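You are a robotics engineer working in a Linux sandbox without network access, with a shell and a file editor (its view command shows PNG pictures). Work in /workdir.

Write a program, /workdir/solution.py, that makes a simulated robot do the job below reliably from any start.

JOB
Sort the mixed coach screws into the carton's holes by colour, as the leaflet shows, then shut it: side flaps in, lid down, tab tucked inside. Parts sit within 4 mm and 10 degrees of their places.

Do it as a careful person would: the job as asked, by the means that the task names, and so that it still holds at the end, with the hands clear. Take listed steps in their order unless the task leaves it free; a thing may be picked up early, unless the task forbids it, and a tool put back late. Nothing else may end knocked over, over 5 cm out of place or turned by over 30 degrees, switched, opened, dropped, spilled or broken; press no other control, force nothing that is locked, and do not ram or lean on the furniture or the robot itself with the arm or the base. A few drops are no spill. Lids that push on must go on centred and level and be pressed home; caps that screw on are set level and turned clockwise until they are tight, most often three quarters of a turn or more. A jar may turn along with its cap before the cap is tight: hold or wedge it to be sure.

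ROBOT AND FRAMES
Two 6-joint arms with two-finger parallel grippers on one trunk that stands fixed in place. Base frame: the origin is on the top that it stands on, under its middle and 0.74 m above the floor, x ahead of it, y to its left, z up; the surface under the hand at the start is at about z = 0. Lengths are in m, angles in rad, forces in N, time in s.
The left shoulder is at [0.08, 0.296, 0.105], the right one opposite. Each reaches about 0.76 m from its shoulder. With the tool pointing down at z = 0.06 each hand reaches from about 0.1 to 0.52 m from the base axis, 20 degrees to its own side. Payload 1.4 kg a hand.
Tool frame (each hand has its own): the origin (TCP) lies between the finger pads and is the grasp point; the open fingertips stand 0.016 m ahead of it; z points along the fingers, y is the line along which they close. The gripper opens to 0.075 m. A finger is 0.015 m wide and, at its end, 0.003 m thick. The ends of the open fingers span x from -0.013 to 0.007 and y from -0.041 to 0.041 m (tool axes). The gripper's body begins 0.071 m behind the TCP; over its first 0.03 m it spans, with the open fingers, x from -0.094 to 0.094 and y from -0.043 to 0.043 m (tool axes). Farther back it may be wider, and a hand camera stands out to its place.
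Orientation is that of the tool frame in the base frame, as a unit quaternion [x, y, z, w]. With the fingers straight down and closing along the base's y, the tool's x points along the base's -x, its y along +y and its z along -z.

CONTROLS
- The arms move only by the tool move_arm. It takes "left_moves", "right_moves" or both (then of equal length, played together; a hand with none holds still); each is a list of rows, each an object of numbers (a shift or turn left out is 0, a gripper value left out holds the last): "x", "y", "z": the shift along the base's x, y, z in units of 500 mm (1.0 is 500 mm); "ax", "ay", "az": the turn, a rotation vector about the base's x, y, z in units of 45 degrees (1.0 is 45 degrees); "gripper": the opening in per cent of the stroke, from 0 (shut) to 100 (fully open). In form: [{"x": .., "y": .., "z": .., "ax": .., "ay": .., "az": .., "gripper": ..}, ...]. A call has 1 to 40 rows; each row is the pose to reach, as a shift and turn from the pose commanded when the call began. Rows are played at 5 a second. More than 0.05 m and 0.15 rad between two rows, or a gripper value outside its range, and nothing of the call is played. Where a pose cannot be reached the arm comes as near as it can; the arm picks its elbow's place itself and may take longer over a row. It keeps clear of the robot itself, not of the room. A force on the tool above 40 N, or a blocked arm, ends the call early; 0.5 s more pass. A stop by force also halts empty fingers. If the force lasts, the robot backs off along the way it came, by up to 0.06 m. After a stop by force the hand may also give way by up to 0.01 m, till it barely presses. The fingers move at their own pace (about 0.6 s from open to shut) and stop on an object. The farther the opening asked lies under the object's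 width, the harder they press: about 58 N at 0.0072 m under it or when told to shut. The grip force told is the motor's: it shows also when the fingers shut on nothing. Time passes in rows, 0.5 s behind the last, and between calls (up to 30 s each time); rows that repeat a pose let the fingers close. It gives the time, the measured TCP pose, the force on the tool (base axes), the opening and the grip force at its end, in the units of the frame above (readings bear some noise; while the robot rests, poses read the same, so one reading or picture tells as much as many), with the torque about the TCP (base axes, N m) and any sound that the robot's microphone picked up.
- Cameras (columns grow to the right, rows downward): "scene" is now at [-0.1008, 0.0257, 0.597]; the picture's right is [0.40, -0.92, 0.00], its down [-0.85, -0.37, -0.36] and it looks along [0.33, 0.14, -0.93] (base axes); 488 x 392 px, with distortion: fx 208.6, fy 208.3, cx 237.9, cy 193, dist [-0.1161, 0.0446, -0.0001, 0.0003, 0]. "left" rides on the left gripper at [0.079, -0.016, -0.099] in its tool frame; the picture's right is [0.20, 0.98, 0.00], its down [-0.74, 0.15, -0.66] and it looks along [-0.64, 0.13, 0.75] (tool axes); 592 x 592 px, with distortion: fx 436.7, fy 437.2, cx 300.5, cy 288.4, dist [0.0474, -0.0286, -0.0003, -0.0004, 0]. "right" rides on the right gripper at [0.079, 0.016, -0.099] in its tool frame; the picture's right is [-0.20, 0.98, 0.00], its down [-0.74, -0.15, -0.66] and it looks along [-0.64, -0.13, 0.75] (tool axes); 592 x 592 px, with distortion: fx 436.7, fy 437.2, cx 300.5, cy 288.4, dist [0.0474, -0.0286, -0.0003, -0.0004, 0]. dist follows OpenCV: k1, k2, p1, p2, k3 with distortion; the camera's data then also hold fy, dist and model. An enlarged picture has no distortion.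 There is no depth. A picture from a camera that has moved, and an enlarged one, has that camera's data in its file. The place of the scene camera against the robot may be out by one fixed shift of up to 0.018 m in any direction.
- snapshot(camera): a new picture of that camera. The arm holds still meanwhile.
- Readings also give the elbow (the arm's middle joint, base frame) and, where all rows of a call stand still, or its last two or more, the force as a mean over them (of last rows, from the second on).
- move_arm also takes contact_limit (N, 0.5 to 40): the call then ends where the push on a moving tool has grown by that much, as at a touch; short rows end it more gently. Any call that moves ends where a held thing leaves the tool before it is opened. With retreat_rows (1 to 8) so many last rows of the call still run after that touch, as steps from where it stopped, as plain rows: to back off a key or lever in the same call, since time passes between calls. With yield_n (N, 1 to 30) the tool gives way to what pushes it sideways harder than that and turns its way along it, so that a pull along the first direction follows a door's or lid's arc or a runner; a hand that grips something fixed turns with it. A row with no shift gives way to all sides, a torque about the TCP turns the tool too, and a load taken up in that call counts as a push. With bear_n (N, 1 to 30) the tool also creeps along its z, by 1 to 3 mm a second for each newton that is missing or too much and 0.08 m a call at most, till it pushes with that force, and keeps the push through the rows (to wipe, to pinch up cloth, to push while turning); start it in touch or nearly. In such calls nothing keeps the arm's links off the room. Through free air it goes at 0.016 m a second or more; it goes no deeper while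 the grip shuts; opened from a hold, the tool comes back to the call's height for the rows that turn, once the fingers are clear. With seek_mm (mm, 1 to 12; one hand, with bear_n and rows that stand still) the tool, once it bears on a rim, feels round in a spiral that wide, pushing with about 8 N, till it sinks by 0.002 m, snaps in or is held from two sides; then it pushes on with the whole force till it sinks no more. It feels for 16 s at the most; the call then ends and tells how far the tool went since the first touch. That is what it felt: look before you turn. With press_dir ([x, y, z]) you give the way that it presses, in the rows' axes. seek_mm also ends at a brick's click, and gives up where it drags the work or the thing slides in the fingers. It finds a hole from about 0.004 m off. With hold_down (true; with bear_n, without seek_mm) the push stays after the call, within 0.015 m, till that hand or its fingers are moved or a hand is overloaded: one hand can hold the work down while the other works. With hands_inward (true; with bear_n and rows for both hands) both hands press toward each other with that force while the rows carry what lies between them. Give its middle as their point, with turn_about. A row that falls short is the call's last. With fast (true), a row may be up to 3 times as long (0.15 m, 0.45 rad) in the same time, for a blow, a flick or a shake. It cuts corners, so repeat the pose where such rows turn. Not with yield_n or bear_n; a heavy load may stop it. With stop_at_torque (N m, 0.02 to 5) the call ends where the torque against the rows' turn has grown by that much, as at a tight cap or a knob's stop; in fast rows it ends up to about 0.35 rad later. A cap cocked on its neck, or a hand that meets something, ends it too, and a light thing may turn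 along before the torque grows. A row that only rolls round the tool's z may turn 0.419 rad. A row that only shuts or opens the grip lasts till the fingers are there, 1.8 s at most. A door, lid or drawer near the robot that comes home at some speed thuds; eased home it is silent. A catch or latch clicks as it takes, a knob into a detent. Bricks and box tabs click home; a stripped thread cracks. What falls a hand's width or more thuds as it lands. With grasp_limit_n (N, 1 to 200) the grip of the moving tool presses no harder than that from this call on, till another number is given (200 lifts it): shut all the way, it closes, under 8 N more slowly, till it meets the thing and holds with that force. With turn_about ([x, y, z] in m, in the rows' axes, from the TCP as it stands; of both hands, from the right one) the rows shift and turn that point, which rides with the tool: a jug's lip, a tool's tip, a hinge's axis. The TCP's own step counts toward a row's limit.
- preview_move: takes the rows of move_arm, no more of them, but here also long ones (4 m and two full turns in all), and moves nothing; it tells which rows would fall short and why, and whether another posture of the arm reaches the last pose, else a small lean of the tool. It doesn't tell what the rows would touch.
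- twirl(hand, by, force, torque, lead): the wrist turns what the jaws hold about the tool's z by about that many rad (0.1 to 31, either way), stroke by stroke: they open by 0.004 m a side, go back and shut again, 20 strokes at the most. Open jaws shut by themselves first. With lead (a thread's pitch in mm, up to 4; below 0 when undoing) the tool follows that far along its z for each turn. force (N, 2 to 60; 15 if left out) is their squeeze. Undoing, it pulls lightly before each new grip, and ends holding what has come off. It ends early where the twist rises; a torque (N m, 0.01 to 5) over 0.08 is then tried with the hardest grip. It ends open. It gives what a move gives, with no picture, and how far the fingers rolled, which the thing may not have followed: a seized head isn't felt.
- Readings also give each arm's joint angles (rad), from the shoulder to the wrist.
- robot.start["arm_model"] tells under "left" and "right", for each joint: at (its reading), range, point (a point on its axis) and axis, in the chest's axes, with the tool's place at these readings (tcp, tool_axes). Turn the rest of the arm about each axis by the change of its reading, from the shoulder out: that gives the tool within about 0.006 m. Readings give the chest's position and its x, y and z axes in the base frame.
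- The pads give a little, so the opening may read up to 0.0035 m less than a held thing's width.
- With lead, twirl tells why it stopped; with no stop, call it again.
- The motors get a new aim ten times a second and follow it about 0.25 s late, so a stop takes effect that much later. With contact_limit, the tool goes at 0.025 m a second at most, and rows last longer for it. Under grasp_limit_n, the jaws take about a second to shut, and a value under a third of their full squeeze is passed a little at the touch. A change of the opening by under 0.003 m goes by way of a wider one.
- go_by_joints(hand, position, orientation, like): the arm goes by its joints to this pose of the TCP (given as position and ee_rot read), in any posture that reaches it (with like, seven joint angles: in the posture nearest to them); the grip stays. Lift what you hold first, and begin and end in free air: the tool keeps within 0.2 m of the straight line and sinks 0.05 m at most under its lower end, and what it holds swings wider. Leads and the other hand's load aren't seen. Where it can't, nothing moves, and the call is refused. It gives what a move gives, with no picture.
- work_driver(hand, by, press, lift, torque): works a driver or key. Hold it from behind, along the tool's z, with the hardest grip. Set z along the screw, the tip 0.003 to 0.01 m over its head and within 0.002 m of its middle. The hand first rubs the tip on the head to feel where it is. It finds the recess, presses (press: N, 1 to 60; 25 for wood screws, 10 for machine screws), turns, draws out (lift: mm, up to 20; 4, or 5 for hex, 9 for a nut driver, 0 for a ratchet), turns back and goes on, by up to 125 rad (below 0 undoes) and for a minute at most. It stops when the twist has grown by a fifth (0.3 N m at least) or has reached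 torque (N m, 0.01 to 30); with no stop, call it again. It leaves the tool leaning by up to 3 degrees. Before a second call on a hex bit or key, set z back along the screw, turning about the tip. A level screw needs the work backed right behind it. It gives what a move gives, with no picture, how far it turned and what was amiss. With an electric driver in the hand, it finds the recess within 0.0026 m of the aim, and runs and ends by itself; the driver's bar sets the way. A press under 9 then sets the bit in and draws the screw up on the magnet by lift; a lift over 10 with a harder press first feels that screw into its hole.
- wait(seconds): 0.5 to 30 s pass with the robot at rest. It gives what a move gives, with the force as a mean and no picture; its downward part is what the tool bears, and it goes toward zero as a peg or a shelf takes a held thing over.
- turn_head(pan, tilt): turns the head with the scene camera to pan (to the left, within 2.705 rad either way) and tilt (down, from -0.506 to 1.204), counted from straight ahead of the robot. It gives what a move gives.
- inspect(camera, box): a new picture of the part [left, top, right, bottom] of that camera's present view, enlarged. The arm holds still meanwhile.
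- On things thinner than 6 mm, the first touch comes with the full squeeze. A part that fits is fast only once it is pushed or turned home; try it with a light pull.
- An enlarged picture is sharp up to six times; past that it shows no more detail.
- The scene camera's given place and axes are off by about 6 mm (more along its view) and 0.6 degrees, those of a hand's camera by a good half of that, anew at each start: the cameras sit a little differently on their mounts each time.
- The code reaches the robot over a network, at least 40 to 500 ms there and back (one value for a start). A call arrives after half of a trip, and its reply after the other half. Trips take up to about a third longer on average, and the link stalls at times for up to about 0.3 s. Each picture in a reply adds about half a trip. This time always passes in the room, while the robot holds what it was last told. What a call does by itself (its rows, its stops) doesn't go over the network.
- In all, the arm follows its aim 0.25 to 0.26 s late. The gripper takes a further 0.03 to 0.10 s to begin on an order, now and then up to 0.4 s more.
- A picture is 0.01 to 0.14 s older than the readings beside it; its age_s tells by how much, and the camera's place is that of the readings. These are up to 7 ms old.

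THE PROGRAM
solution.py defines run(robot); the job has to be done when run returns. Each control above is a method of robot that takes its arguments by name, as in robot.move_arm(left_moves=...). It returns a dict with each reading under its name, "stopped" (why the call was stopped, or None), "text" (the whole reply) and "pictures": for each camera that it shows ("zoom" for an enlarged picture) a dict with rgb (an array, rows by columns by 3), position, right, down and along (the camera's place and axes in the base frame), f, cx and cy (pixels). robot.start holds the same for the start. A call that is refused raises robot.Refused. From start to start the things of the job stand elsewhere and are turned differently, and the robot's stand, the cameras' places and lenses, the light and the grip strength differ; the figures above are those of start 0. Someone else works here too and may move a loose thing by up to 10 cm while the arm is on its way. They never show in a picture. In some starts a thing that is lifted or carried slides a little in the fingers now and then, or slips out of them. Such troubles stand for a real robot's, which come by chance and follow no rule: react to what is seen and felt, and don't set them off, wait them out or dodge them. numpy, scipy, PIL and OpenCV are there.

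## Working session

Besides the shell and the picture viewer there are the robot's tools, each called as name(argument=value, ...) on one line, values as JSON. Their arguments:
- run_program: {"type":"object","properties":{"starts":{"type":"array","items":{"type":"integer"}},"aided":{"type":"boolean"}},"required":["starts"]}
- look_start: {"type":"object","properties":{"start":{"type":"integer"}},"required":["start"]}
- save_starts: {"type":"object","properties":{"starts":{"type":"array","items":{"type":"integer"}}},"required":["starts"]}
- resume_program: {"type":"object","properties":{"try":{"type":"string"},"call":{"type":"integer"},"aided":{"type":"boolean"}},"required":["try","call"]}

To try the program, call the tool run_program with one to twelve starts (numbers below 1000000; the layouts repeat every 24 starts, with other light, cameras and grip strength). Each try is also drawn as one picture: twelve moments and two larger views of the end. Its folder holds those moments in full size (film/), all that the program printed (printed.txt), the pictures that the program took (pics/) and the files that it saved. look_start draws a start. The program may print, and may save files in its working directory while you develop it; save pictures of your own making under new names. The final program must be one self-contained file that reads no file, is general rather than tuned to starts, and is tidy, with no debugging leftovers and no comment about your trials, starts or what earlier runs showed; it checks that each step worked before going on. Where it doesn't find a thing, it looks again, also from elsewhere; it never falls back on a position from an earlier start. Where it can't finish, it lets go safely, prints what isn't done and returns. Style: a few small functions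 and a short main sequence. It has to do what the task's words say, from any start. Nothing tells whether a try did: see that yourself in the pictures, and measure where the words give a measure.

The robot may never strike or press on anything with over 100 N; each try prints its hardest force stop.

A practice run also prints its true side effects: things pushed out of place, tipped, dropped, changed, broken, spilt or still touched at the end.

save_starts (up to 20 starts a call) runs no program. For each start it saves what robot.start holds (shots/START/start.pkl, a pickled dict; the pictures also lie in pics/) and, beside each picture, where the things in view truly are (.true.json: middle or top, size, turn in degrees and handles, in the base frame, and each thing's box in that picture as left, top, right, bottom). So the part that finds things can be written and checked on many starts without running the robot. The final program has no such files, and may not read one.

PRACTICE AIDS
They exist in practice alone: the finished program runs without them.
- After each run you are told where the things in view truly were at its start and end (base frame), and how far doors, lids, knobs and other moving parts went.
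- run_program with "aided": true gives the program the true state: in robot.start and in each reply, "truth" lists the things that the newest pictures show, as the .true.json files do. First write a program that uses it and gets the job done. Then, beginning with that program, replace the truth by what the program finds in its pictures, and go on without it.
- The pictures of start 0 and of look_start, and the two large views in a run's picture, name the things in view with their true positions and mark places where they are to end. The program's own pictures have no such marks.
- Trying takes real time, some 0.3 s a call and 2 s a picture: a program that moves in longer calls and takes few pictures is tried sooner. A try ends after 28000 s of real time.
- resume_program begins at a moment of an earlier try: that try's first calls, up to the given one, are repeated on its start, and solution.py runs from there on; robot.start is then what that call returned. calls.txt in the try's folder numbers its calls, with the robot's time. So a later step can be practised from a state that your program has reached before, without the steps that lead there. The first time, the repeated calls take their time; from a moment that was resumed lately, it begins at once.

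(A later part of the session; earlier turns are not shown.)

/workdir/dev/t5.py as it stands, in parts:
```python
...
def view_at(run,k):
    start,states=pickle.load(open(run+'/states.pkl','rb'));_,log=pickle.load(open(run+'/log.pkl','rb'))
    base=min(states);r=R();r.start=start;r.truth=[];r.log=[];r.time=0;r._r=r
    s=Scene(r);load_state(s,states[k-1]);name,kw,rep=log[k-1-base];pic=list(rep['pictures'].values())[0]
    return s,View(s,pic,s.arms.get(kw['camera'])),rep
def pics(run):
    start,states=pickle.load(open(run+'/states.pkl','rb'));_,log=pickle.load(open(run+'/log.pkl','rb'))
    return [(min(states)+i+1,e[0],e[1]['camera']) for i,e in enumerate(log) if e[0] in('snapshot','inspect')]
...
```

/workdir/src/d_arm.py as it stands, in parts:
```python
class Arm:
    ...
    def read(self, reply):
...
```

```bash
cd /workdir && cat src/h_sort.py src/i_shut.py src/z_main.py
```

```text
# ---------------------------------------------------------------- sorting

def in_hand(lean):
    """The pose in the tool frame of an upright screw taken with this lean."""
    return frame(GRIP_POINT, attitude(0, lean).T @ attitude(0))


def ease(arm, poses, obstacles, gap, held=None, wanted=5 * MM):
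    """How well an arm reaches these poses: 1 at best, under 0 if it does not or would touch something."""
    worst, joints = 1, None
    for pose in poses:
        joints = arm.solve(pose, joints)
        worst = min(worst, (arm.chain.margin(joints) - 0.03) / 0.15)
        if worst < 0:
            break
        worst = min(worst, arm.room(joints, obstacles, gap, held) / wanted)
    return worst


def easiest(ways, rate, trouble):
    """The first of some ways that is easy to go, or else the easiest one."""
    best = (0, None)
    for way in ways:
        best = max(best, (rate(way), way), key=lambda pair: pair[0])
        if best[0] > 0.9:
            break
    if best[0] <= 0:
        raise Trouble(trouble)
    return best[1]


def best_grip(arm, screw, held, obstacles, gap):
    """Of the six ways to hold a standing screw by its flats, the best: its ease and the tool's pose."""
    ways = []
    for turn in np.arange(6) * 60 * DEG:
        tool = screw @ frame(turn=(0, 0, turn)) @ inverse(held)
        score = ease(arm, [raised(tool, height * MM) for height in (35, 2, 15)], obstacles, gap)
        ways.append((score - 0.1 * abs(arm.solve(tool)[5]) if score > 0 else score, tool))
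    return max(ways, key=lambda way: way[0])


def plan(scene, colour, arms):
    """Choose a screw of this colour, its hole, the arm and its lean."""
    carton, choices = scene.carton, []
    holes = [hole for hole, name in enumerate(HOLE_COLOURS) if name == colour and hole not in carton.screws]
    for arm, lean in itertools.product(arms, (8, 15, 22, 29, 36, 43)):
        obstacles, held = scene.obstacles(arm, resting=True), in_hand(lean)
        picks = [(best_grip(arm, block.screw(socket), held, obstacles, PICK_GAP)[0], block, socket)
                 for block in scene.blocks for socket, name in block.screws.items()
                 if name == colour and scene.nearest_arm(block) is arm]
        if picks:
            pick_ease, block, socket = max(picks, key=lambda pick: pick[0])
            for hole in holes:
                place_ease, _ = best_grip(arm, carton.screw(hole), held, obstacles, RELEASE_GAP)
                near = HOLES[hole][0] * (1 if arm.side == "right" else -1)
                score = min(pick_ease, place_ease)
                choices.append((score > 0, score + 30 * near - abs(lean - 22) / 100, arm, lean, block, socket, hole))
    return max(choices, key=lambda choice: choice[:2], default=(False,))


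def above(arm, pose, least=30 * MM, most=65 * MM):
    """The pose straight above this one, as high as the arm comfortably goes."""
    heights = np.arange(most, least, -5 * MM)
    fits = (height for height in heights if arm.chain.margin(arm.solve(raised(pose, height))) > 0.04)
    return raised(pose, next(fits, least))


def viewpoint(arm, thing, heading, lean=20, wanted=20 * MM):
    """A tool pose, turned about as asked, from which the hand's camera has the thing in view."""
    target, obstacles = apply(thing.pose, (0, 0, thing.level)), arm.scene.obstacles(arm)
    poses = (tool_at(target, attitude(heading + swing, lean + tip), apply(arm.mount, np.array([0, -up, 0.94]) * far))
             for up, swing, tip, far in itertools.product(
                 (0.35, 0.5, 0.1), (0, 25, -25, 50, -50, 80, -80), (0, 12, -12, 24), (0.21, 0.24, 0.27)))
    return easiest(poses, lambda pose: ease(arm, [pose], obstacles, PICK_GAP, arm.held, wanted),
                   f"the {arm.side} hand gets no view of the {thing.name}")


def heading_of(tool):
    """The heading and the lean of a tool pose."""
    return np.arctan2(-tool[0, 1], tool[1, 1]) / DEG, np.arcsin(-tool[2, 0]) / DEG


def check(arm, thing, **search):
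    """Look at a thing with the hand's camera; it must be about where it was."""
    view = arm.scene.look(arm)
    if not view.locate(thing, **search):
        raise Trouble(f"the {thing.name} is not where it was")
    return view


def calibrate(arm):
    """Learn the errors of an arm's readings by looking at the carton from two sides."""
    carton = arm.scene.carton
    away = carton.pose[:2, 3] - arm.chain.points[0, :2]
    for swing in (-25, 25):
        arm.travel(viewpoint(arm, carton, np.arctan2(away[1], away[0]) / DEG + swing, wanted=35 * MM))
        check(arm, carton, reach=45 * MM)


def pick(arm, block, socket, lean):
    """Take a screw out of its block."""
    scene, held = arm.scene, in_hand(lean)

    def grip_pose():
        score, tool = best_grip(arm, block.screw(socket), held, scene.obstacles(arm), PICK_GAP)
        if score < 0:
            raise Trouble("the screw is out of reach")
        return tool

    arm.grip(PICK_GAP)
    arm.travel(viewpoint(arm, block, *heading_of(grip_pose())))
    check(arm, block)
    place = inverse(block.pose) @ grip_pose()
    arm.travel(raised(block.pose @ place, 25 * MM))
    check(arm, block, reach=8 * MM, turn=2.5 * DEG)
    if arm.go(block.pose @ place, step=5 * MM, contact_limit=15):
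        raise Trouble("the fingers met something above the screw")
    arm.settle(block.pose @ place)
    held[[0, 2], 3] = apply(inverse(arm.pose), block.screw(socket)[:3, 3])[[0, 2]]
    arm.grip(0)
    scene.note("gripped", arm.gap, held[:3, 3] / MM)
    if not HEAD_FLATS - 2 * MM < arm.gap < HEAD_FLATS + 0.5 * MM:
        raise Trouble("the fingers did not get the screw by its flats")
    arm.held = held
    colour = block.screws.pop(socket)
    arm.go(above(arm, arm.pose), step=8 * MM)
    return colour


def place(arm, hole, colour):
    """Put the held screw into its hole."""
    scene, carton = arm.scene, arm.scene.carton

    def grip_pose():
        score, tool = best_grip(arm, carton.screw(hole), arm.held, scene.obstacles(arm), RELEASE_GAP)
        if score < 0:
            raise Trouble("the hole is out of reach")
        return tool

    arm.travel(viewpoint(arm, carton, *heading_of(grip_pose())))
    check(arm, carton)
    seat = inverse(carton.pose) @ grip_pose()
    arm.travel(above(arm, carton.pose @ seat))
    for shift in ((0, 0), (0, 0), (2.5, 0), (-2.5, 0), (0, 2.5), (0, -2.5), (5, 0), (-5, 0)):
        aim = seat @ frame(np.array([*shift, 0]) * MM)
        arm.go(raised(carton.pose @ aim, 31 * MM))
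        check(arm, carton, reach=8 * MM, turn=2.5 * DEG)
        arm.settle(raised(carton.pose @ aim, 29 * MM))
        scene.note("over hole", hole)
        arm.go(raised(carton.pose @ aim, 12 * MM), step=3 * MM)
        scene.note("probe", arm.force, difference(carton.pose @ seat, arm.pose)[:3] / MM)
        if difference(carton.pose @ seat, arm.pose)[2] < 19.5 * MM:
            break
    else:
        raise Trouble("the screw does not go into its hole")
    arm.go(raised(arm.pose, -difference(carton.pose @ seat, arm.pose)[2]), step=4 * MM)
    scene.note("seated", arm.force, difference(carton.pose @ seat, arm.pose)[:3] / MM)
    arm.grip(RELEASE_GAP)
    arm.held, carton.screws[hole] = None, colour
    scene.belief.drift(carton.name, (1 * MM, 1 * MM, 0.5 * DEG))
    arm.go(above(arm, arm.pose))


def sort(scene):
    for arm in reversed(scene.arms.values()):
        scene.rest()
        calibrate(arm)
    last = arm
    for colour in HOLE_COLOURS:
        arms = list(scene.arms.values())
        choice = plan(scene, colour, [last]) if last else (False,)
        if not choice[0]:
            choice = plan(scene, colour, arms)
        if not choice[0]:
            raise Trouble(f"no {colour} screw can be brought to its hole")
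        _, score, arm, lean, block, socket, hole = choice
        scene.note("plan", colour, arm.side, lean, block.name, socket, hole, score)
        if last and last is not arm:
            last.rest()
        place(arm, hole, pick(arm, block, socket, lean))
        last = arm
    last.rest()


# ---------------------------------------------------------------- shutting

def touching(arm, part, angle, spot, turn, finger):
    """The tool pose in which a finger touches a card at this angle, with its tip over a spot (mm) of the card.

    `finger` is where that finger stands along the tool's y; 0 means both, shut.
    """
    carton, balls = arm.scene.carton, hand_balls(2 * abs(finger), arm.side)
    card = carton.pose @ hinge(part, {**carton.angles, part: angle})
    tool = tool_at(apply(card, np.array([*spot, 0]) * MM), turn, FINGERTIP + (0, finger, 0))
    balls = placed(inverse(card) @ tool, balls[(balls[:, 1] * finger >= 0) & (balls[:, 2] > -50 * MM)])
    half = np.array(CARDS[part]) * (MM, MM / 2)
    aside = np.linalg.norm(np.maximum(np.abs(balls[:, :2] - (0, half[1])) - half, 0), axis=1)
    over = aside < balls[:, 3]
    return frame(card[:3, 2] * (np.sqrt(balls[over, 3] ** 2 - aside[over] ** 2) - balls[over, 2]).max()) @ tool


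def sweep(arm, part, end, *way):
    """The poses that bring a finger behind an open card and push it along its arc."""
    start = OPEN[part] + 8 / CARDS[part][1] / DEG
    poses = [touching(arm, part, angle, *way) for angle in np.linspace(start, end, 12)]
    return [poses[0] @ frame((0, 0, -30 * MM))] + poses


def slant(arm, part, spot, turn, finger):
    """The angle at which a finger meets an open card."""
    card = arm.scene.carton.pose @ hinge(part, OPEN)
    tip = apply(inverse(card) @ touching(arm, part, OPEN[part], spot, turn, finger), FINGERTIP + (0, finger, 0)) / MM
    return np.arctan2(tip[2] - 2.5, CARDS[part][1] - tip[1]) / DEG


def lengthwise(arm, swing, lean, roll=0):
    """The tool's rotation that looks along the carton from this arm's end of it."""
    return attitude(yaw_of(arm.scene.carton.pose) / DEG + (0 if arm.side == "left" else 180) + swing, lean, roll)


def choose(scene, ways, avoided=()):
    """An easy one of some ways (arm, gap, poses), with its poses in the carton's frame.

    Of the carton, only the boxes in `avoided` are in the way.
    """
    def rate(way):
        arm, gap, poses = way
        boxes, balls = scene.obstacles(arm, without=scene.carton, resting=True)
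        return ease(arm, poses, ([*boxes, *avoided], balls), gap, wanted=8 * MM)

    arm, gap, poses = easiest(ways, rate, "no hand gets at the carton to shut it")
    scene.note("way", "", rate((arm, gap, poses)), arm.side, heading_of(poses[2]))
    return arm, gap, [inverse(scene.carton.pose) @ pose for pose in poses]


def flap_ways(scene, part):
    carton = scene.carton
    for arm in sorted(scene.arms.values(), key=lambda arm: arm.side != part):
        ways = []
        for swing, lean, roll, x, finger in itertools.product(
                range(-180, 180, 30), (-10, 0, 15, 30, 45), (0, -15, 15), (0, -20, 20), (0, -0.035, 0.035)):
            way = (x, 24), lengthwise(arm, swing, lean, roll), finger
            ways.append((slant(arm, part, *way), abs(x) / 10 + abs(roll) / 5, way))
        for angle, _, way in sorted(ways, key=lambda way: max(way[0], 30) + way[1]):
            if angle < 58 and arm.chain.margin(arm.solve(touching(arm, part, 12, *way))) > 0.03:
                yield arm, 2 * abs(way[2]), sweep(arm, part, 12, *way)


def lid_ways(scene):
    """Along the lid's arc until it meets the flaps, then straight down, which drags the carton least."""
    for roll, swing, x, lean, side in itertools.product(
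            (0, 12, -12), (0, 20, -20, 40, -40), (0, -25, 25), (20, 32, 8, 44), ("right", "left")):
        arm = scene.arms[side]
        poses = sweep(arm, "lid", 60, (x, 78), lengthwise(arm, swing, lean, roll), 0)
        yield arm, 0, poses + [raised(poses[-1], -depth * MM) for depth in (25, 58)]


def tuck_ways(scene, shift):
    """The open hand astride the lid's front half: one finger holds the lid down, the other pushes the tab in."""
    for x, lean, side in itertools.product((15, 35, 0, -20), (30, 38, 45), ("right", "left")):
        arm, way = scene.arms[side], 1 if side == "right" else -1
        place, turn = scene.carton.pose, lengthwise(arm, way * 15, lean)
        yield arm, 74.5 * MM, [tool_at(apply(place, np.array([way * x, (front + rear) / 2 + shift, z]) * MM), turn, FINGER_CORNER)
                             for front, rear, z in TUCK]


def approach(arm, gap, poses):
    """Look at the carton with the hand's camera and go to the first of some poses in its frame."""
    scene = arm.scene
    scene.rest(but=arm)
    arm.grip(gap)
    arm.travel(viewpoint(arm, scene.carton, heading_of(scene.carton.pose @ poses[0])[0]))
    check(arm, scene.carton)
    arm.travel(scene.carton.pose @ poses[0])
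    return [scene.carton.pose @ pose for pose in poses]


def fold_flap(scene, part):
    """Fold a flap in and hold it down until its crease has given."""
    arm, gap, poses = choose(scene, flap_ways(scene, part), scene.carton.boxes(scene.carton.pose, without=part))
    poses = approach(arm, gap, poses)
    arm.go(*poses[1:], step=8 * MM)
    arm.press(raised(poses[-1], -8.5 * MM), step=1.5 * MM)
    scene.robot.wait(seconds=5)
    scene.note("a", part)
    arm.go(arm.pose @ frame((0, 0, -50 * MM)), step=8 * MM)
    scene.carton.flaps[part] = 35
    scene.note("a", part)


def fold_lid(scene):
    """Bring the lid down over the flaps, slowly where they resist, and crease it so that it stays ajar."""
    arm, gap, poses = choose(scene, lid_ways(scene))
    *arc, past_flaps, low = approach(arm, gap, poses)
    arm.go(*arc[1:], step=8 * MM)
    scene.note("a", "lid top")
    arm.press(past_flaps, step=0.28 * MM)
    scene.note("a", "past flaps")
    arm.press(low, step=2 * MM)
    scene.robot.wait(seconds=5)
    scene.note("a", "low")
    arm.go(raised(low, 60 * MM), step=6 * MM)
    scene.carton.expect_lid(40)
    scene.carton.flaps.update(left=0, right=0)
    scene.note("a", "lid")


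def tuck(scene, shift):
    """Push the tab behind the front wall and press the lid home."""
    arm, gap, poses = choose(scene, tuck_ways(scene, shift))
    approach(arm, gap, poses)
    check(arm, scene.carton, reach=8 * MM, turn=2.5 * DEG)
    for (front, rear, z), pose in zip(TUCK[1:], poses[1:]):
        move = arm.press if z < 65 else arm.go
        move(scene.carton.pose @ pose, step=(2.5 if z < 100 else 6) * MM, gap=(rear - front) * MM / np.cos(15 * DEG))
        scene.note("a", front, rear, z, arm.force)


def find_lid(scene):
    """Measure with the scene camera how far the lid stands open, and where the carton is now."""
    carton = scene.carton
    scene.rest()
    x, y, yaw = scene.belief[carton.name]
    view = scene.zoom(np.array([x, y, 0.06]), 120 * MM)

    def score(angle):
        carton.expect_lid(angle)
        return view.search(carton, (x, y), 30 * MM, yaw + np.arange(-10, 11, 2.5) * DEG)[0]

    carton.expect_lid(max(range(0, 56, 4), key=score))
    scene.belief.drift(carton.name, (4 * MM, 4 * MM, 2 * DEG))
    if not view.locate(carton):
        raise Trouble("the lid is not to be seen")
    scene.note("a", "lid seen", carton.angles["lid"])


def shut(scene):
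    for part in ("left", "right"):
        fold_flap(scene, part)
    fold_lid(scene)
    for shift in (0, 0, 1.2, -1.2, 2.4, 0):
        find_lid(scene)
        if scene.carton.angles["lid"] < 3:
            return
        tuck(scene, shift)


def stand_up(scene):
    """Draw both hands back and up, away from the things, and find their cameras' places."""
    paths = {}
    for side, arm in scene.arms.items():
        drawn_back = np.r_[arm.joints[0], -0.5, arm.joints[2:]]
        paths[arm] = arm.glide(arm.joints, drawn_back) + arm.glide(drawn_back, REST[side])
    scene.play(paths, 0)
    for arm in scene.arms.values():
        backdrop = scene.look(arm)
        arm.grip(STROKE)
        scene.look(arm).fingertips(backdrop)


def run(robot):
    scene = Scene(robot)
    stand_up(scene)
    scene.survey()
    sort(scene)
    shut(scene)
```

```bash
cd /workdir && cat dev/build.sh dev/dbg.py dev/from.py dev/x4.py dev/ed.py; ls dev; ls runs
```

```text
#!/bin/bash
cd /workdir
cat src/*.py "$@" > solution.py
python3 -c "import ast,sys;ast.parse(open('solution.py').read())"


# ======== development harness (not part of the final program)
import pickle, time, traceback, os
np.set_printoptions(precision=2, suppress=True, linewidth=200)
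SCENE, STATES, BASE = [], {}, [0]
_scene_init = Scene.__init__
def _scene_init2(s, r): _scene_init(s, r); SCENE[:] = [s]
Scene.__init__ = _scene_init2
def dump_state(s):
    return dict(belief=(dict(s.belief.slots), s.belief.mean.copy(), s.belief.cov.copy()), things=[t.name for t in s.things],
                screws={t.name: dict(t.screws) for t in [s.carton] + s.blocks}, angles=dict(s.carton.angles),
                arms={k: (a.joints.copy(), a.gap, None if a.held is None else a.held.copy(), a.force) for k, a in s.arms.items()},
                overview=OVER[0])
OVER = [None]
def load_state(s, st):
    s.belief.slots, s.belief.mean, s.belief.cov = dict(st['belief'][0]), st['belief'][1].copy(), st['belief'][2].copy()
    allt = {t.name: t for t in [s.carton, s.leaflet] + s.blocks}
    s.things = [allt[n] for n in st['things']]
    for n, v in st['screws'].items(): allt[n].screws = dict(v)
    s.carton.flaps = {k: st['angles'][k] for k in ('left', 'right')}
    if 'lid' not in s.belief.slots: s.carton.expect_lid(st['angles']['lid'])
    for k, v in st['arms'].items(): a = s.arms[k]; a.joints, a.gap, a.held, a.force = v
    if st['overview'] is not None: OVER[0] = st['overview']; s.overview = View(s, st['overview'])
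class Recorder:
    def __init__(s, robot):
        s._r = robot; s.start = robot.start; s.Refused = robot.Refused; s.log = []; s.truth = robot.start.get('truth', []); s.time = 0
    def __getattr__(s, name):
        def call(**kw):
            if SCENE: STATES[BASE[0] + len(s.log)] = dump_state(SCENE[0])
            r = getattr(s._r, name)(**kw)
            if name == 'snapshot' and kw['camera'] == 'scene': OVER[0] = r['pictures']['scene']
            s.log.append((name, kw, r)); s.truth = r.get('truth', s.truth); s.time = r.get('time', s.time)
            if r.get('stopped'): NOTE.write('   STOP %s\n' % r['stopped'])
            for l in r['text'].split('\n'):
                if 'sound' in l.lower() or 'heard' in l.lower(): NOTE.write('   TEXT %s\n' % l[:300])
            return r
        return call
NOTE = open('notes.txt', 'w')
def _fmt(w):
    if isinstance(w, (float, np.floating)): return '%.3g' % w
    if isinstance(w, (list, tuple)): return '[' + ' '.join(map(_fmt, w)) + ']'
    return str(w)
def _true_carton(s):
    t = [t for t in s.robot.truth if t['name'] == 'coach screw carton']
    return on_table(*t[0]['centre'][:2], t[0]['yaw'] * DEG) if t else None
def _now(t):
    if 'now' in t: return t['now']
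    for v in t.values():
        if isinstance(v, dict) and 'now' in v: return v['now']
def _note(s, *words):
    extra = ''
    if words[0] == 'locate':
        p = s.belief[words[2]] if words[2] in s.belief.slots else None
        ts = [t for t in s.robot.truth if t['name'] in ('coach screw carton', 'screw block') and np.linalg.norm(p[:2] - t['centre'][:2]) < .05]
        if ts: extra = ' prior err %s %.1f' % ((p[:2] - ts[0]['centre'][:2]) / MM, p[2] / DEG - ts[0]['yaw'])
    if words[0] in ('over hole', 'seated', 'plan', 'truth') and _true_carton(s) is not None:
        C = inverse(_true_carton(s))
        for t in s.robot.truth:
            if t['name'].endswith('coach screw'):
                p = apply(C, t['centre']) / MM
                if abs(p[0]) < 90 and abs(p[1]) < 60: extra += ' %s%s t%s y%.0f' % (t['name'][0], p.round().astype(int), t['tilt'], (t['yaw'] - yaw_of(inverse(C)) / DEG + 30) % 60 - 30)
    if words[0] == 'a':
        for t in s.robot.truth:
            if t['name'] == 'coach screw carton': extra += ' C%s %s' % (np.round(np.array(t['centre'][:2]) * 1000).astype(int), t['yaw']) + (' tilt %s' % t['tilt'] if t.get('tilt') else '')
        for key, word in (('L', 'left coach'), ('R', 'right coach'), ('lid', 'carton lid'), ('tab', 'carton tab')):
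            for t in s.robot.truth:
                if word in t['name']: extra += ' %s %s' % (key, _now(t))
    NOTE.write('#%d t%.0f %s%s\n' % (s.robot._r.i if isinstance(getattr(s.robot._r, '__dict__', {}).get('i'), int) else BASE[0] + len(s.robot.log), s.robot.time, ' '.join(map(_fmt, words)), extra)); NOTE.flush()
Scene.note = _note
_run = run
def run(robot):
    rec = Recorder(robot); t0 = time.time()
    try: _run(rec)
    except Exception: traceback.print_exc(file=NOTE); print(traceback.format_exc()[-300:])
    NOTE.write('real %.0f s cpu %.0f\n' % (time.time() - t0, time.process_time())); NOTE.flush()
    pickle.dump((rec.start, rec.log), open('log.pkl', 'wb'))
    STATES[BASE[0] + len(rec.log)] = dump_state(SCENE[0]); pickle.dump((rec.start, STATES), open('states.pkl', 'wb'))


# ======== start from a saved state of an earlier try: FROM = (rundir, call), experiment(s)
def _run(rec):
    start, states = pickle.load(open('/workdir/' + FROM[0] + '/states.pkl', 'rb'))
    now = rec.start; rec.start = start; BASE[0] = FROM[1]
    s = Scene(rec); load_state(s, states[FROM[1]])
    if 'left_position' in now:
        for a in s.arms.values(): a.read(now)
    experiment(s)
FROM=('runs/036_start29',144)
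def experiment(s):
    a=s.arms['left'];p=a.pose
    for h in range(4,60,4):
        try:a.go(raised(p,h*MM),step=8*MM)
        except Trouble as e:s.note('T',e)
        t=[t for t in s.robot.truth if t['name'].startswith('black') and t['centre'][1]>.15]
        s.note('lift',h,difference(p,a.pose)[:3]/MM,a.gap,a.force,t and (t[0]['centre'],t[0]['tilt'],t[0]['foot_top_z']))
def sub(f,a,b,n=1):
    f=f if '/' in f else '/workdir/src/'+next(x for x in sorted(__import__('os').listdir('/workdir/src')) if x.startswith(f))
    s=open(f).read(); assert a in s,(f,a); open(f,'w').write(s.replace(a,b,n))
b1.py
b2.py
b3.py
build.sh
cal.pkl
cal2.pkl
cam.pkl
crop.py
dbg.py
e1.py
e2.py
e3.py
e4.py
ed.py
from.py
g1.py
kin.py
lib0.py
m0.png
m1.png
m1.py
m2.py
m3.py
m4.py
m5.py
m6.py
m7.py
mont.py
replay.py
t1.py
t10.py
t11.py
t12.py
t2.py
t3.py
t4.py
t5.py
t6.py
t7.py
t8.py
t9.py
t_park.py
tab.py
v.png
v2.png
x1.py
x2.py
x3.py
x4.py
xlib.py
002_start1
004_start15
005_start15
006_start11
007_start11
008_start11
009_start11
010_start0
010_start15
011_start0
011_start15
011_start16
012_start1
013_start1
014_start1
015_start1
016_start2
016_start3
016_start7
017_start1
018_start1
019_start1
020_start1
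021_start1
022_start1
023_start1
024_start1
025_start1
026_start1
027_start1
028_start1
029_start1
030_start1
031_start1
032_start1
033_start1
034_start0
034_start2
034_start3
034_start4
034_start5
034_start6
035_start2
036_start24
036_start26
036_start27
036_start29
036_start30
036_start31
036_start32
036_start33
036_start34
036_start35
036_start36
036_start37
037_start29
```

```bash
cd /workdir && cat dev/t8.py dev/t12.py dev/t7.py dev/t2.py; cat runs/036_start29/notes.txt | tail -20; tail -30 runs/036_start29/calls.txt
```

```text
exec(open('dev/t5.py').read().split("if __name__")[0])
def state(run,k=None):
    start,states=pickle.load(open(run+'/states.pkl','rb'));r=R();r.start=start;r.truth=[];r.log=[];r.time=0;r._r=r
    s=Scene(r);load_state(s,states[k or max(states)]);return s
def overlay(run,k,name=None,scale=1.5):
    s,v,_=view_at(run,k);s2=state(run,k)
    im=cv2.resize((v.rgb*(0.6+0.4*v.free[...,None])).astype(np.uint8)[...,::-1],None,fx=scale,fy=scale,interpolation=cv2.INTER_CUBIC)
    for sc,col in((s,(0,0,255)),(s2,(0,255,0))):
        for th in sc.things:
            if name and th.name!=name:continue
            b=sc.belief;eye=v.pose(b)[:3,3];P=apply(th.pose@th.carrier(b),th.edges(apply(inverse(th.pose),eye))[:,0]);P=P[~hidden(eye,P,sc.boxes())]
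            for p in v.pixels(P,b):cv2.circle(im,(int((p[0]+.5)*scale),int((p[1]+.5)*scale)),1,col,-1)
    return im
# tuck: believed finger place vs the one that the true tab implies
import sys,re;args=sys.argv[1:]
exec(open('dev/t8.py').read())
for run in args:
    start,states=pickle.load(open(run+'/states.pkl','rb'));_,log=pickle.load(open(run+'/log.pkl','rb'));b=min(states)
    rr=R();rr.start=start;rr.truth=[];rr.log=[];rr.time=0;rr._r=rr;s=Scene(rr);line=''
    for k,f,z in re.findall(r'#(\d+) t\d+ a (-[\d.]+) [\d.]+ ([\d.]+) ',open(run+'/notes.txt').read()):
        k=int(k);load_state(s,states[k-1]);e=log[k-1-b];a=s.arms['right' if 'right_moves' in e[1] else 'left'];r=e[2];a.read(r);T={t['name']:t for t in r['truth']}
        F=min((apply(inverse(s.carton.pose)@a.pose,FINGER_CORNER+(0,w*a.gap/2,0))/MM for w in(1,-1)),key=lambda p:p[1])
        if 'coach screw carton lid' not in T:continue
        th,t=T['coach screw carton lid']['now'],T['coach screw carton tab']['now']
        tip=np.array([45-86*np.cos(th*DEG)-15.3*np.sin((th+t)*DEG),58+86*np.sin(th*DEG)-15.3*np.cos((th+t)*DEG)])
        if float(f)>-43:line+=' | %.1f z%.0f tip %.1f d%+.1f L%.0f'%(F[1],F[2],tip[0],tip[0]-F[1]-.149*(tip[1]-F[2]),th)
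        if float(z)>100:print(run[5:],line,'->',th);line=''
import sys; sys.argv,args=sys.argv[:1],sys.argv[1:]
exec(open('dev/t2.py').read().split("if __name__")[0])
def desc(s,w,gen,touched):
    t0=time.time();N=[0];sc=[0]
    def count(g):
        for x in g:N[0]+=1;yield x
    s.note=lambda *a:sc.__setitem__(0,a[2])
    try:arm,gap,P=choose(s,count(gen),touched)
    except Trouble:return '%s FAIL'%w
    h,l=heading_of(P[2]);
    try:v='%d'%round((heading_of(viewpoint(arm,s.carton,heading_of(s.carton.pose@P[0])[0]))[0]-heading_of(s.carton.pose@P[0])[0]+180)%360-180)
    except Trouble:v='X'
    return '%s %s%.1f n%d h%d l%d v%s %.0fs'%(w,arm.side[0],sc[0],N[0],round(h),round(l),v,time.time()-t0)
for n in map(int,args):
    s=layout(n);c=s.carton;c.screws=dict(enumerate(HOLE_COLOURS));out=[]
    for b in s.blocks:b.screws={}
    for part in ('left','right'):
        if 0:out.append(desc(s,part,flap_ways(s,part),c.boxes(c.pose,part)))
        c.flaps[part]=35
    out.append(desc(s,'lid',lid_ways(s),()));c.expect_lid(38);c.flaps.update(left=0,right=0)
    s.belief.mean[s.belief.slots['carton'][:2]]-=c.pose[:2,1]*.008
    out.append(desc(s,'tuck',tuck_ways(s,0),()))
    print(n,(c.pose[:2,3]*1000).round(),' | '.join(out),flush=True)
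# offline planning check on all layouts (truth from shots; left block from logs where hidden)
import sys,pickle,time,glob,json
import numpy as np
np.set_printoptions(precision=3,suppress=True,linewidth=170)
exec(''.join(open(f).read() for f in sorted(glob.glob('src/*.py'))))
class R: pass
def layout(n):
    T=[]
    for f in glob.glob(f'shots/{n}/pics/*.true.json'):
        for t in json.load(open(f))['things']:
            if not any(u['name']==t['name'] and u['centre']==t['centre'] for u in T):T.append(t)
    r=R();r.start=pickle.load(open(f'shots/{n}/start.pkl','rb'));s=Scene(r);bl=list(s.blocks)
    for t in T:
        p=np.r_[t['centre'][:2],t.get('yaw',0)*DEG]
        if t['name']=='coach screw carton':th=s.carton
        elif t['name']=='screw block':th=bl.pop(0);th.screws={0:'yellow',3:'yellow',1:'black',2:'zinc'}
        elif t['name']=='leaflet':th=s.leaflet;p[:2]=apply(on_table(*p),(0,-0.096,0))[:2]
        else:continue
        s.belief.reset(th.name,p,UNKNOWN_PLACE);s.things.append(th)
    for b in bl:s.blocks.remove(b)
    for b in s.blocks:
        b.screws={}
        for k in range(4):
            c=b.screw(k)[:2,3]
            for t in T:
                if t['name'].endswith('coach screw') and np.linalg.norm(c-t['centre'][:2])<.01:b.screws[k]=t['name'].split()[0]
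    for b in s.blocks:
        rest=['black','yellow','zinc','yellow']
        for c in b.screws.values():rest.remove(c)
        for k in range(4):
            if k not in b.screws:b.screws[k]=rest.pop()
    for a in s.arms.values():s.belief.mean[s.belief.slots[a.side][:6]]=np.random.default_rng(n+len(a.side)).normal(size=6)*1.3*DEG
    for a in s.arms.values():put(a,REST[a.side])
    return s
def put(a,q):a.joints=q.copy()
if __name__=='__main__':
  for n in map(int,sys.argv[1:]):
    s=layout(n);t0=time.time();out=[];last=None
    for colour in HOLE_COLOURS:
        ch=plan(s,colour,[last]) if last else (False,)
        if not ch[0]:ch=plan(s,colour,list(s.arms.values()))
        if not ch[0]:out.append('FAIL '+colour);continue
        _,sc,arm,lean,block,socket,hole=ch;ob=s.obstacles(arm)
        a,ta=best_grip(arm,block.screw(socket),in_hand(lean),ob,PICK_GAP);b,tb=best_grip(arm,s.carton.screw(hole),in_hand(lean),ob,RELEASE_GAP)
        v=''
        try:va=viewpoint(arm,block,*heading_of(ta));v+='%d'%round(heading_of(va)[0]-heading_of(ta)[0])
        except Trouble:v+='X'
        arm.held=in_hand(lean)
        try:vb=viewpoint(arm,s.carton,*heading_of(tb));v+='/%d'%round(heading_of(vb)[0]-heading_of(tb)[0])
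        except Trouble:v+='/X'
        arm.held=None
        out.append('%s%d:%d %.1f %s'%(arm.side[0],hole,lean,min(a,b),v if v!='0/0' else ''));last=arm
        s.carton.screws[hole]=block.screws.pop(socket)
    print(n,len(s.blocks),'%.0fs'%(time.time()-t0),' | '.join(out))
         ~~~~^^^^^
  File "solution.py", line 1187, in run
    sort(scene)
    ~~~~^^^^^^^
  File "solution.py", line 1002, in sort
    place(arm, hole, pick(arm, block, socket, lean))
                     ~~~~^^^^^^^^^^^^^^^^^^^^^^^^^^
  File "solution.py", line 948, in pick
    arm.go(above(arm, arm.pose), step=8 * MM)
    ~~~~~~^^^^^^^^^^^^^^^^^^^^^^^^^^^^^^^^^^^
  File "solution.py", line 402, in go
    return self.play(self.line(*goals, step=step), gap, **options)
           ~~~~~~~~~^^^^^^^^^^^^^^^^^^^^^^^^^^^^^^^^^^^^^^^^^^^^^^
  File "solution.py", line 399, in play
    return self.scene.play({self: path}, gap, **options)
           ~~~~~~~~~~~~~~~^^^^^^^^^^^^^^^^^^^^^^^^^^^^^^
  File "solution.py", line 775, in play
    raise Trouble(f"a move ended early: {reply['stopped'] or 'out of reach'}")
<run_path>.Trouble: a move ended early: stopped in row 9 (left hand): the held thing left the tool; the commanded pose is now the measured one
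real 352 s cpu 30
116 157.1 s move_arm
117 159.4 s move_arm
118 161.8 s move_arm
119 161.8 s snapshot
120 163.9 s move_arm
121 164.0 s snapshot
122 166.2 s move_arm
123 167.0 s move_arm
124 168.2 s move_arm
125 170.7 s move_arm
126 173.2 s move_arm
127 173.3 s snapshot
128 175.2 s move_arm
129 176.4 s move_arm
130 176.5 s snapshot
131 177.8 s move_arm
132 179.6 s move_arm
133 181.0 s move_arm
134 182.0 s move_arm
135 183.6 s move_arm
136 188.3 s move_arm
137 189.4 s move_arm
138 192.6 s move_arm
139 192.7 s snapshot
140 194.8 s move_arm
141 194.9 s snapshot
142 197.0 s move_arm
143 197.8 s move_arm
144 199.0 s move_arm
145 201.3 s move_arm
```

```bash
cd /workdir && cat dev/t5.py; python3 - <<'E'
exec(open('dev/t8.py').read())
print(pics('runs/036_start24')[-12:])
E
ls runs/036_start24/pics | tail -12; ls runs/036_start24/film; cat dev/mont.py
```

```text
# rectify the lid from logged pictures
import sys,pickle,glob
import numpy as np
exec(''.join(open(f).read() for f in sorted(glob.glob('src/*.py')))+open('dev/dbg.py').read().replace("open('notes.txt', 'w')","sys.stdout"))
class R:pass
def view_at(run,k):
    start,states=pickle.load(open(run+'/states.pkl','rb'));_,log=pickle.load(open(run+'/log.pkl','rb'))
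    base=min(states);r=R();r.start=start;r.truth=[];r.log=[];r.time=0;r._r=r
    s=Scene(r);load_state(s,states[k-1]);name,kw,rep=log[k-1-base];pic=list(rep['pictures'].values())[0]
    return s,View(s,pic,s.arms.get(kw['camera'])),rep
def pics(run):
    start,states=pickle.load(open(run+'/states.pkl','rb'));_,log=pickle.load(open(run+'/log.pkl','rb'))
    return [(min(states)+i+1,e[0],e[1]['camera']) for i,e in enumerate(log) if e[0] in('snapshot','inspect')]
if __name__=='__main__':
    run='runs/029_start1';print(pics(run));out=[]
    for k,_,_ in pics(run)[:3]:
        s,v,_=view_at(run,k)
        g=np.dstack(np.meshgrid(np.arange(-90,90,.25),np.arange(55,-55,-.25),[58.5]))*MM
        px=v.pixels(apply(s.carton.pose,g));im=np.dstack([sample(v.rgb[...,c],px) for c in (2,1,0)]).astype(np.uint8).copy()
        for x in range(-80,81,10):
            for y in range(-50,51,10):cv2.circle(im,((x+90)*4,(55-y)*4),1,(0,255,0),-1)
        out.append(im)
    cv2.imwrite('dev/v2.png',np.vstack(out[1:]))
[(161, 'snapshot', 'left'), (171, 'snapshot', 'right'), (173, 'snapshot', 'right'), (179, 'snapshot', 'right'), (182, 'snapshot', 'right'), (194, 'snapshot', 'left'), (203, 'snapshot', 'right'), (212, 'snapshot', 'left'), (222, 'inspect', 'scene'), (225, 'snapshot', 'right'), (227, 'snapshot', 'right'), (240, 'inspect', 'scene')]
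236_right.json
236_right.png
247_left.json
247_left.png
258_zoom.json
258_zoom.png
262_right.json
262_right.png
264_right.json
264_right.png
278_zoom.json
278_zoom.png
00_0s.png
01_20s.png
02_43s.png
03_70s.png
04_98s.png
05_121s.png
06_154s.png
07_183s.png
08_235s.png
09_302s.png
10_362s.png
11_443s.png
import sys,cv2,numpy as np
def mont(files,out,cols=3,scale=1.0,rot=False):
    ims=[cv2.imread(f) for f in files]
    ims=[cv2.resize(i,None,fx=scale,fy=scale,interpolation=cv2.INTER_CUBIC if scale>1 else cv2.INTER_AREA) for i in ims]
    h=max(i.shape[0] for i in ims); w=max(i.shape[1] for i in ims)
    rows=(len(ims)+cols-1)//cols
    m=np.zeros((rows*h,cols*w,3),np.uint8)
    for k,i in enumerate(ims):
        i=i.copy()
        cv2.putText(i,files[k].split('/')[-1],(3,14),0,0.45,(0,255,255),1)
        m[k//cols*h:k//cols*h+i.shape[0],k%cols*w:k%cols*w+i.shape[1]]=i
    cv2.imwrite(out,m)
if __name__=='__main__':
    mont(sys.argv[4:],sys.argv[1],int(sys.argv[2]),float(sys.argv[3]))
```

```bash
cd /workdir && python3 - <<'E'
exec(open('dev/t8.py').read())
ims=[]
for run in ('runs/036_start24','runs/036_start35'):
    P=[p for p in pics(run)]
    i=[k for k,p in enumerate(P) if p[1]=='inspect' and p[0]>100][0]
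    for k,_,_ in P[i-3:i]:
        s,v,_=view_at(run,k); ims.append(cv2.resize(v.rgb.astype(np.uint8)[...,::-1],(440,440),interpolation=cv2.INTER_AREA))
cv2.imwrite('dev/v.png',np.vstack([np.hstack(ims[:3]),np.hstack(ims[3:])]))
E
```

```text
(no output)
```

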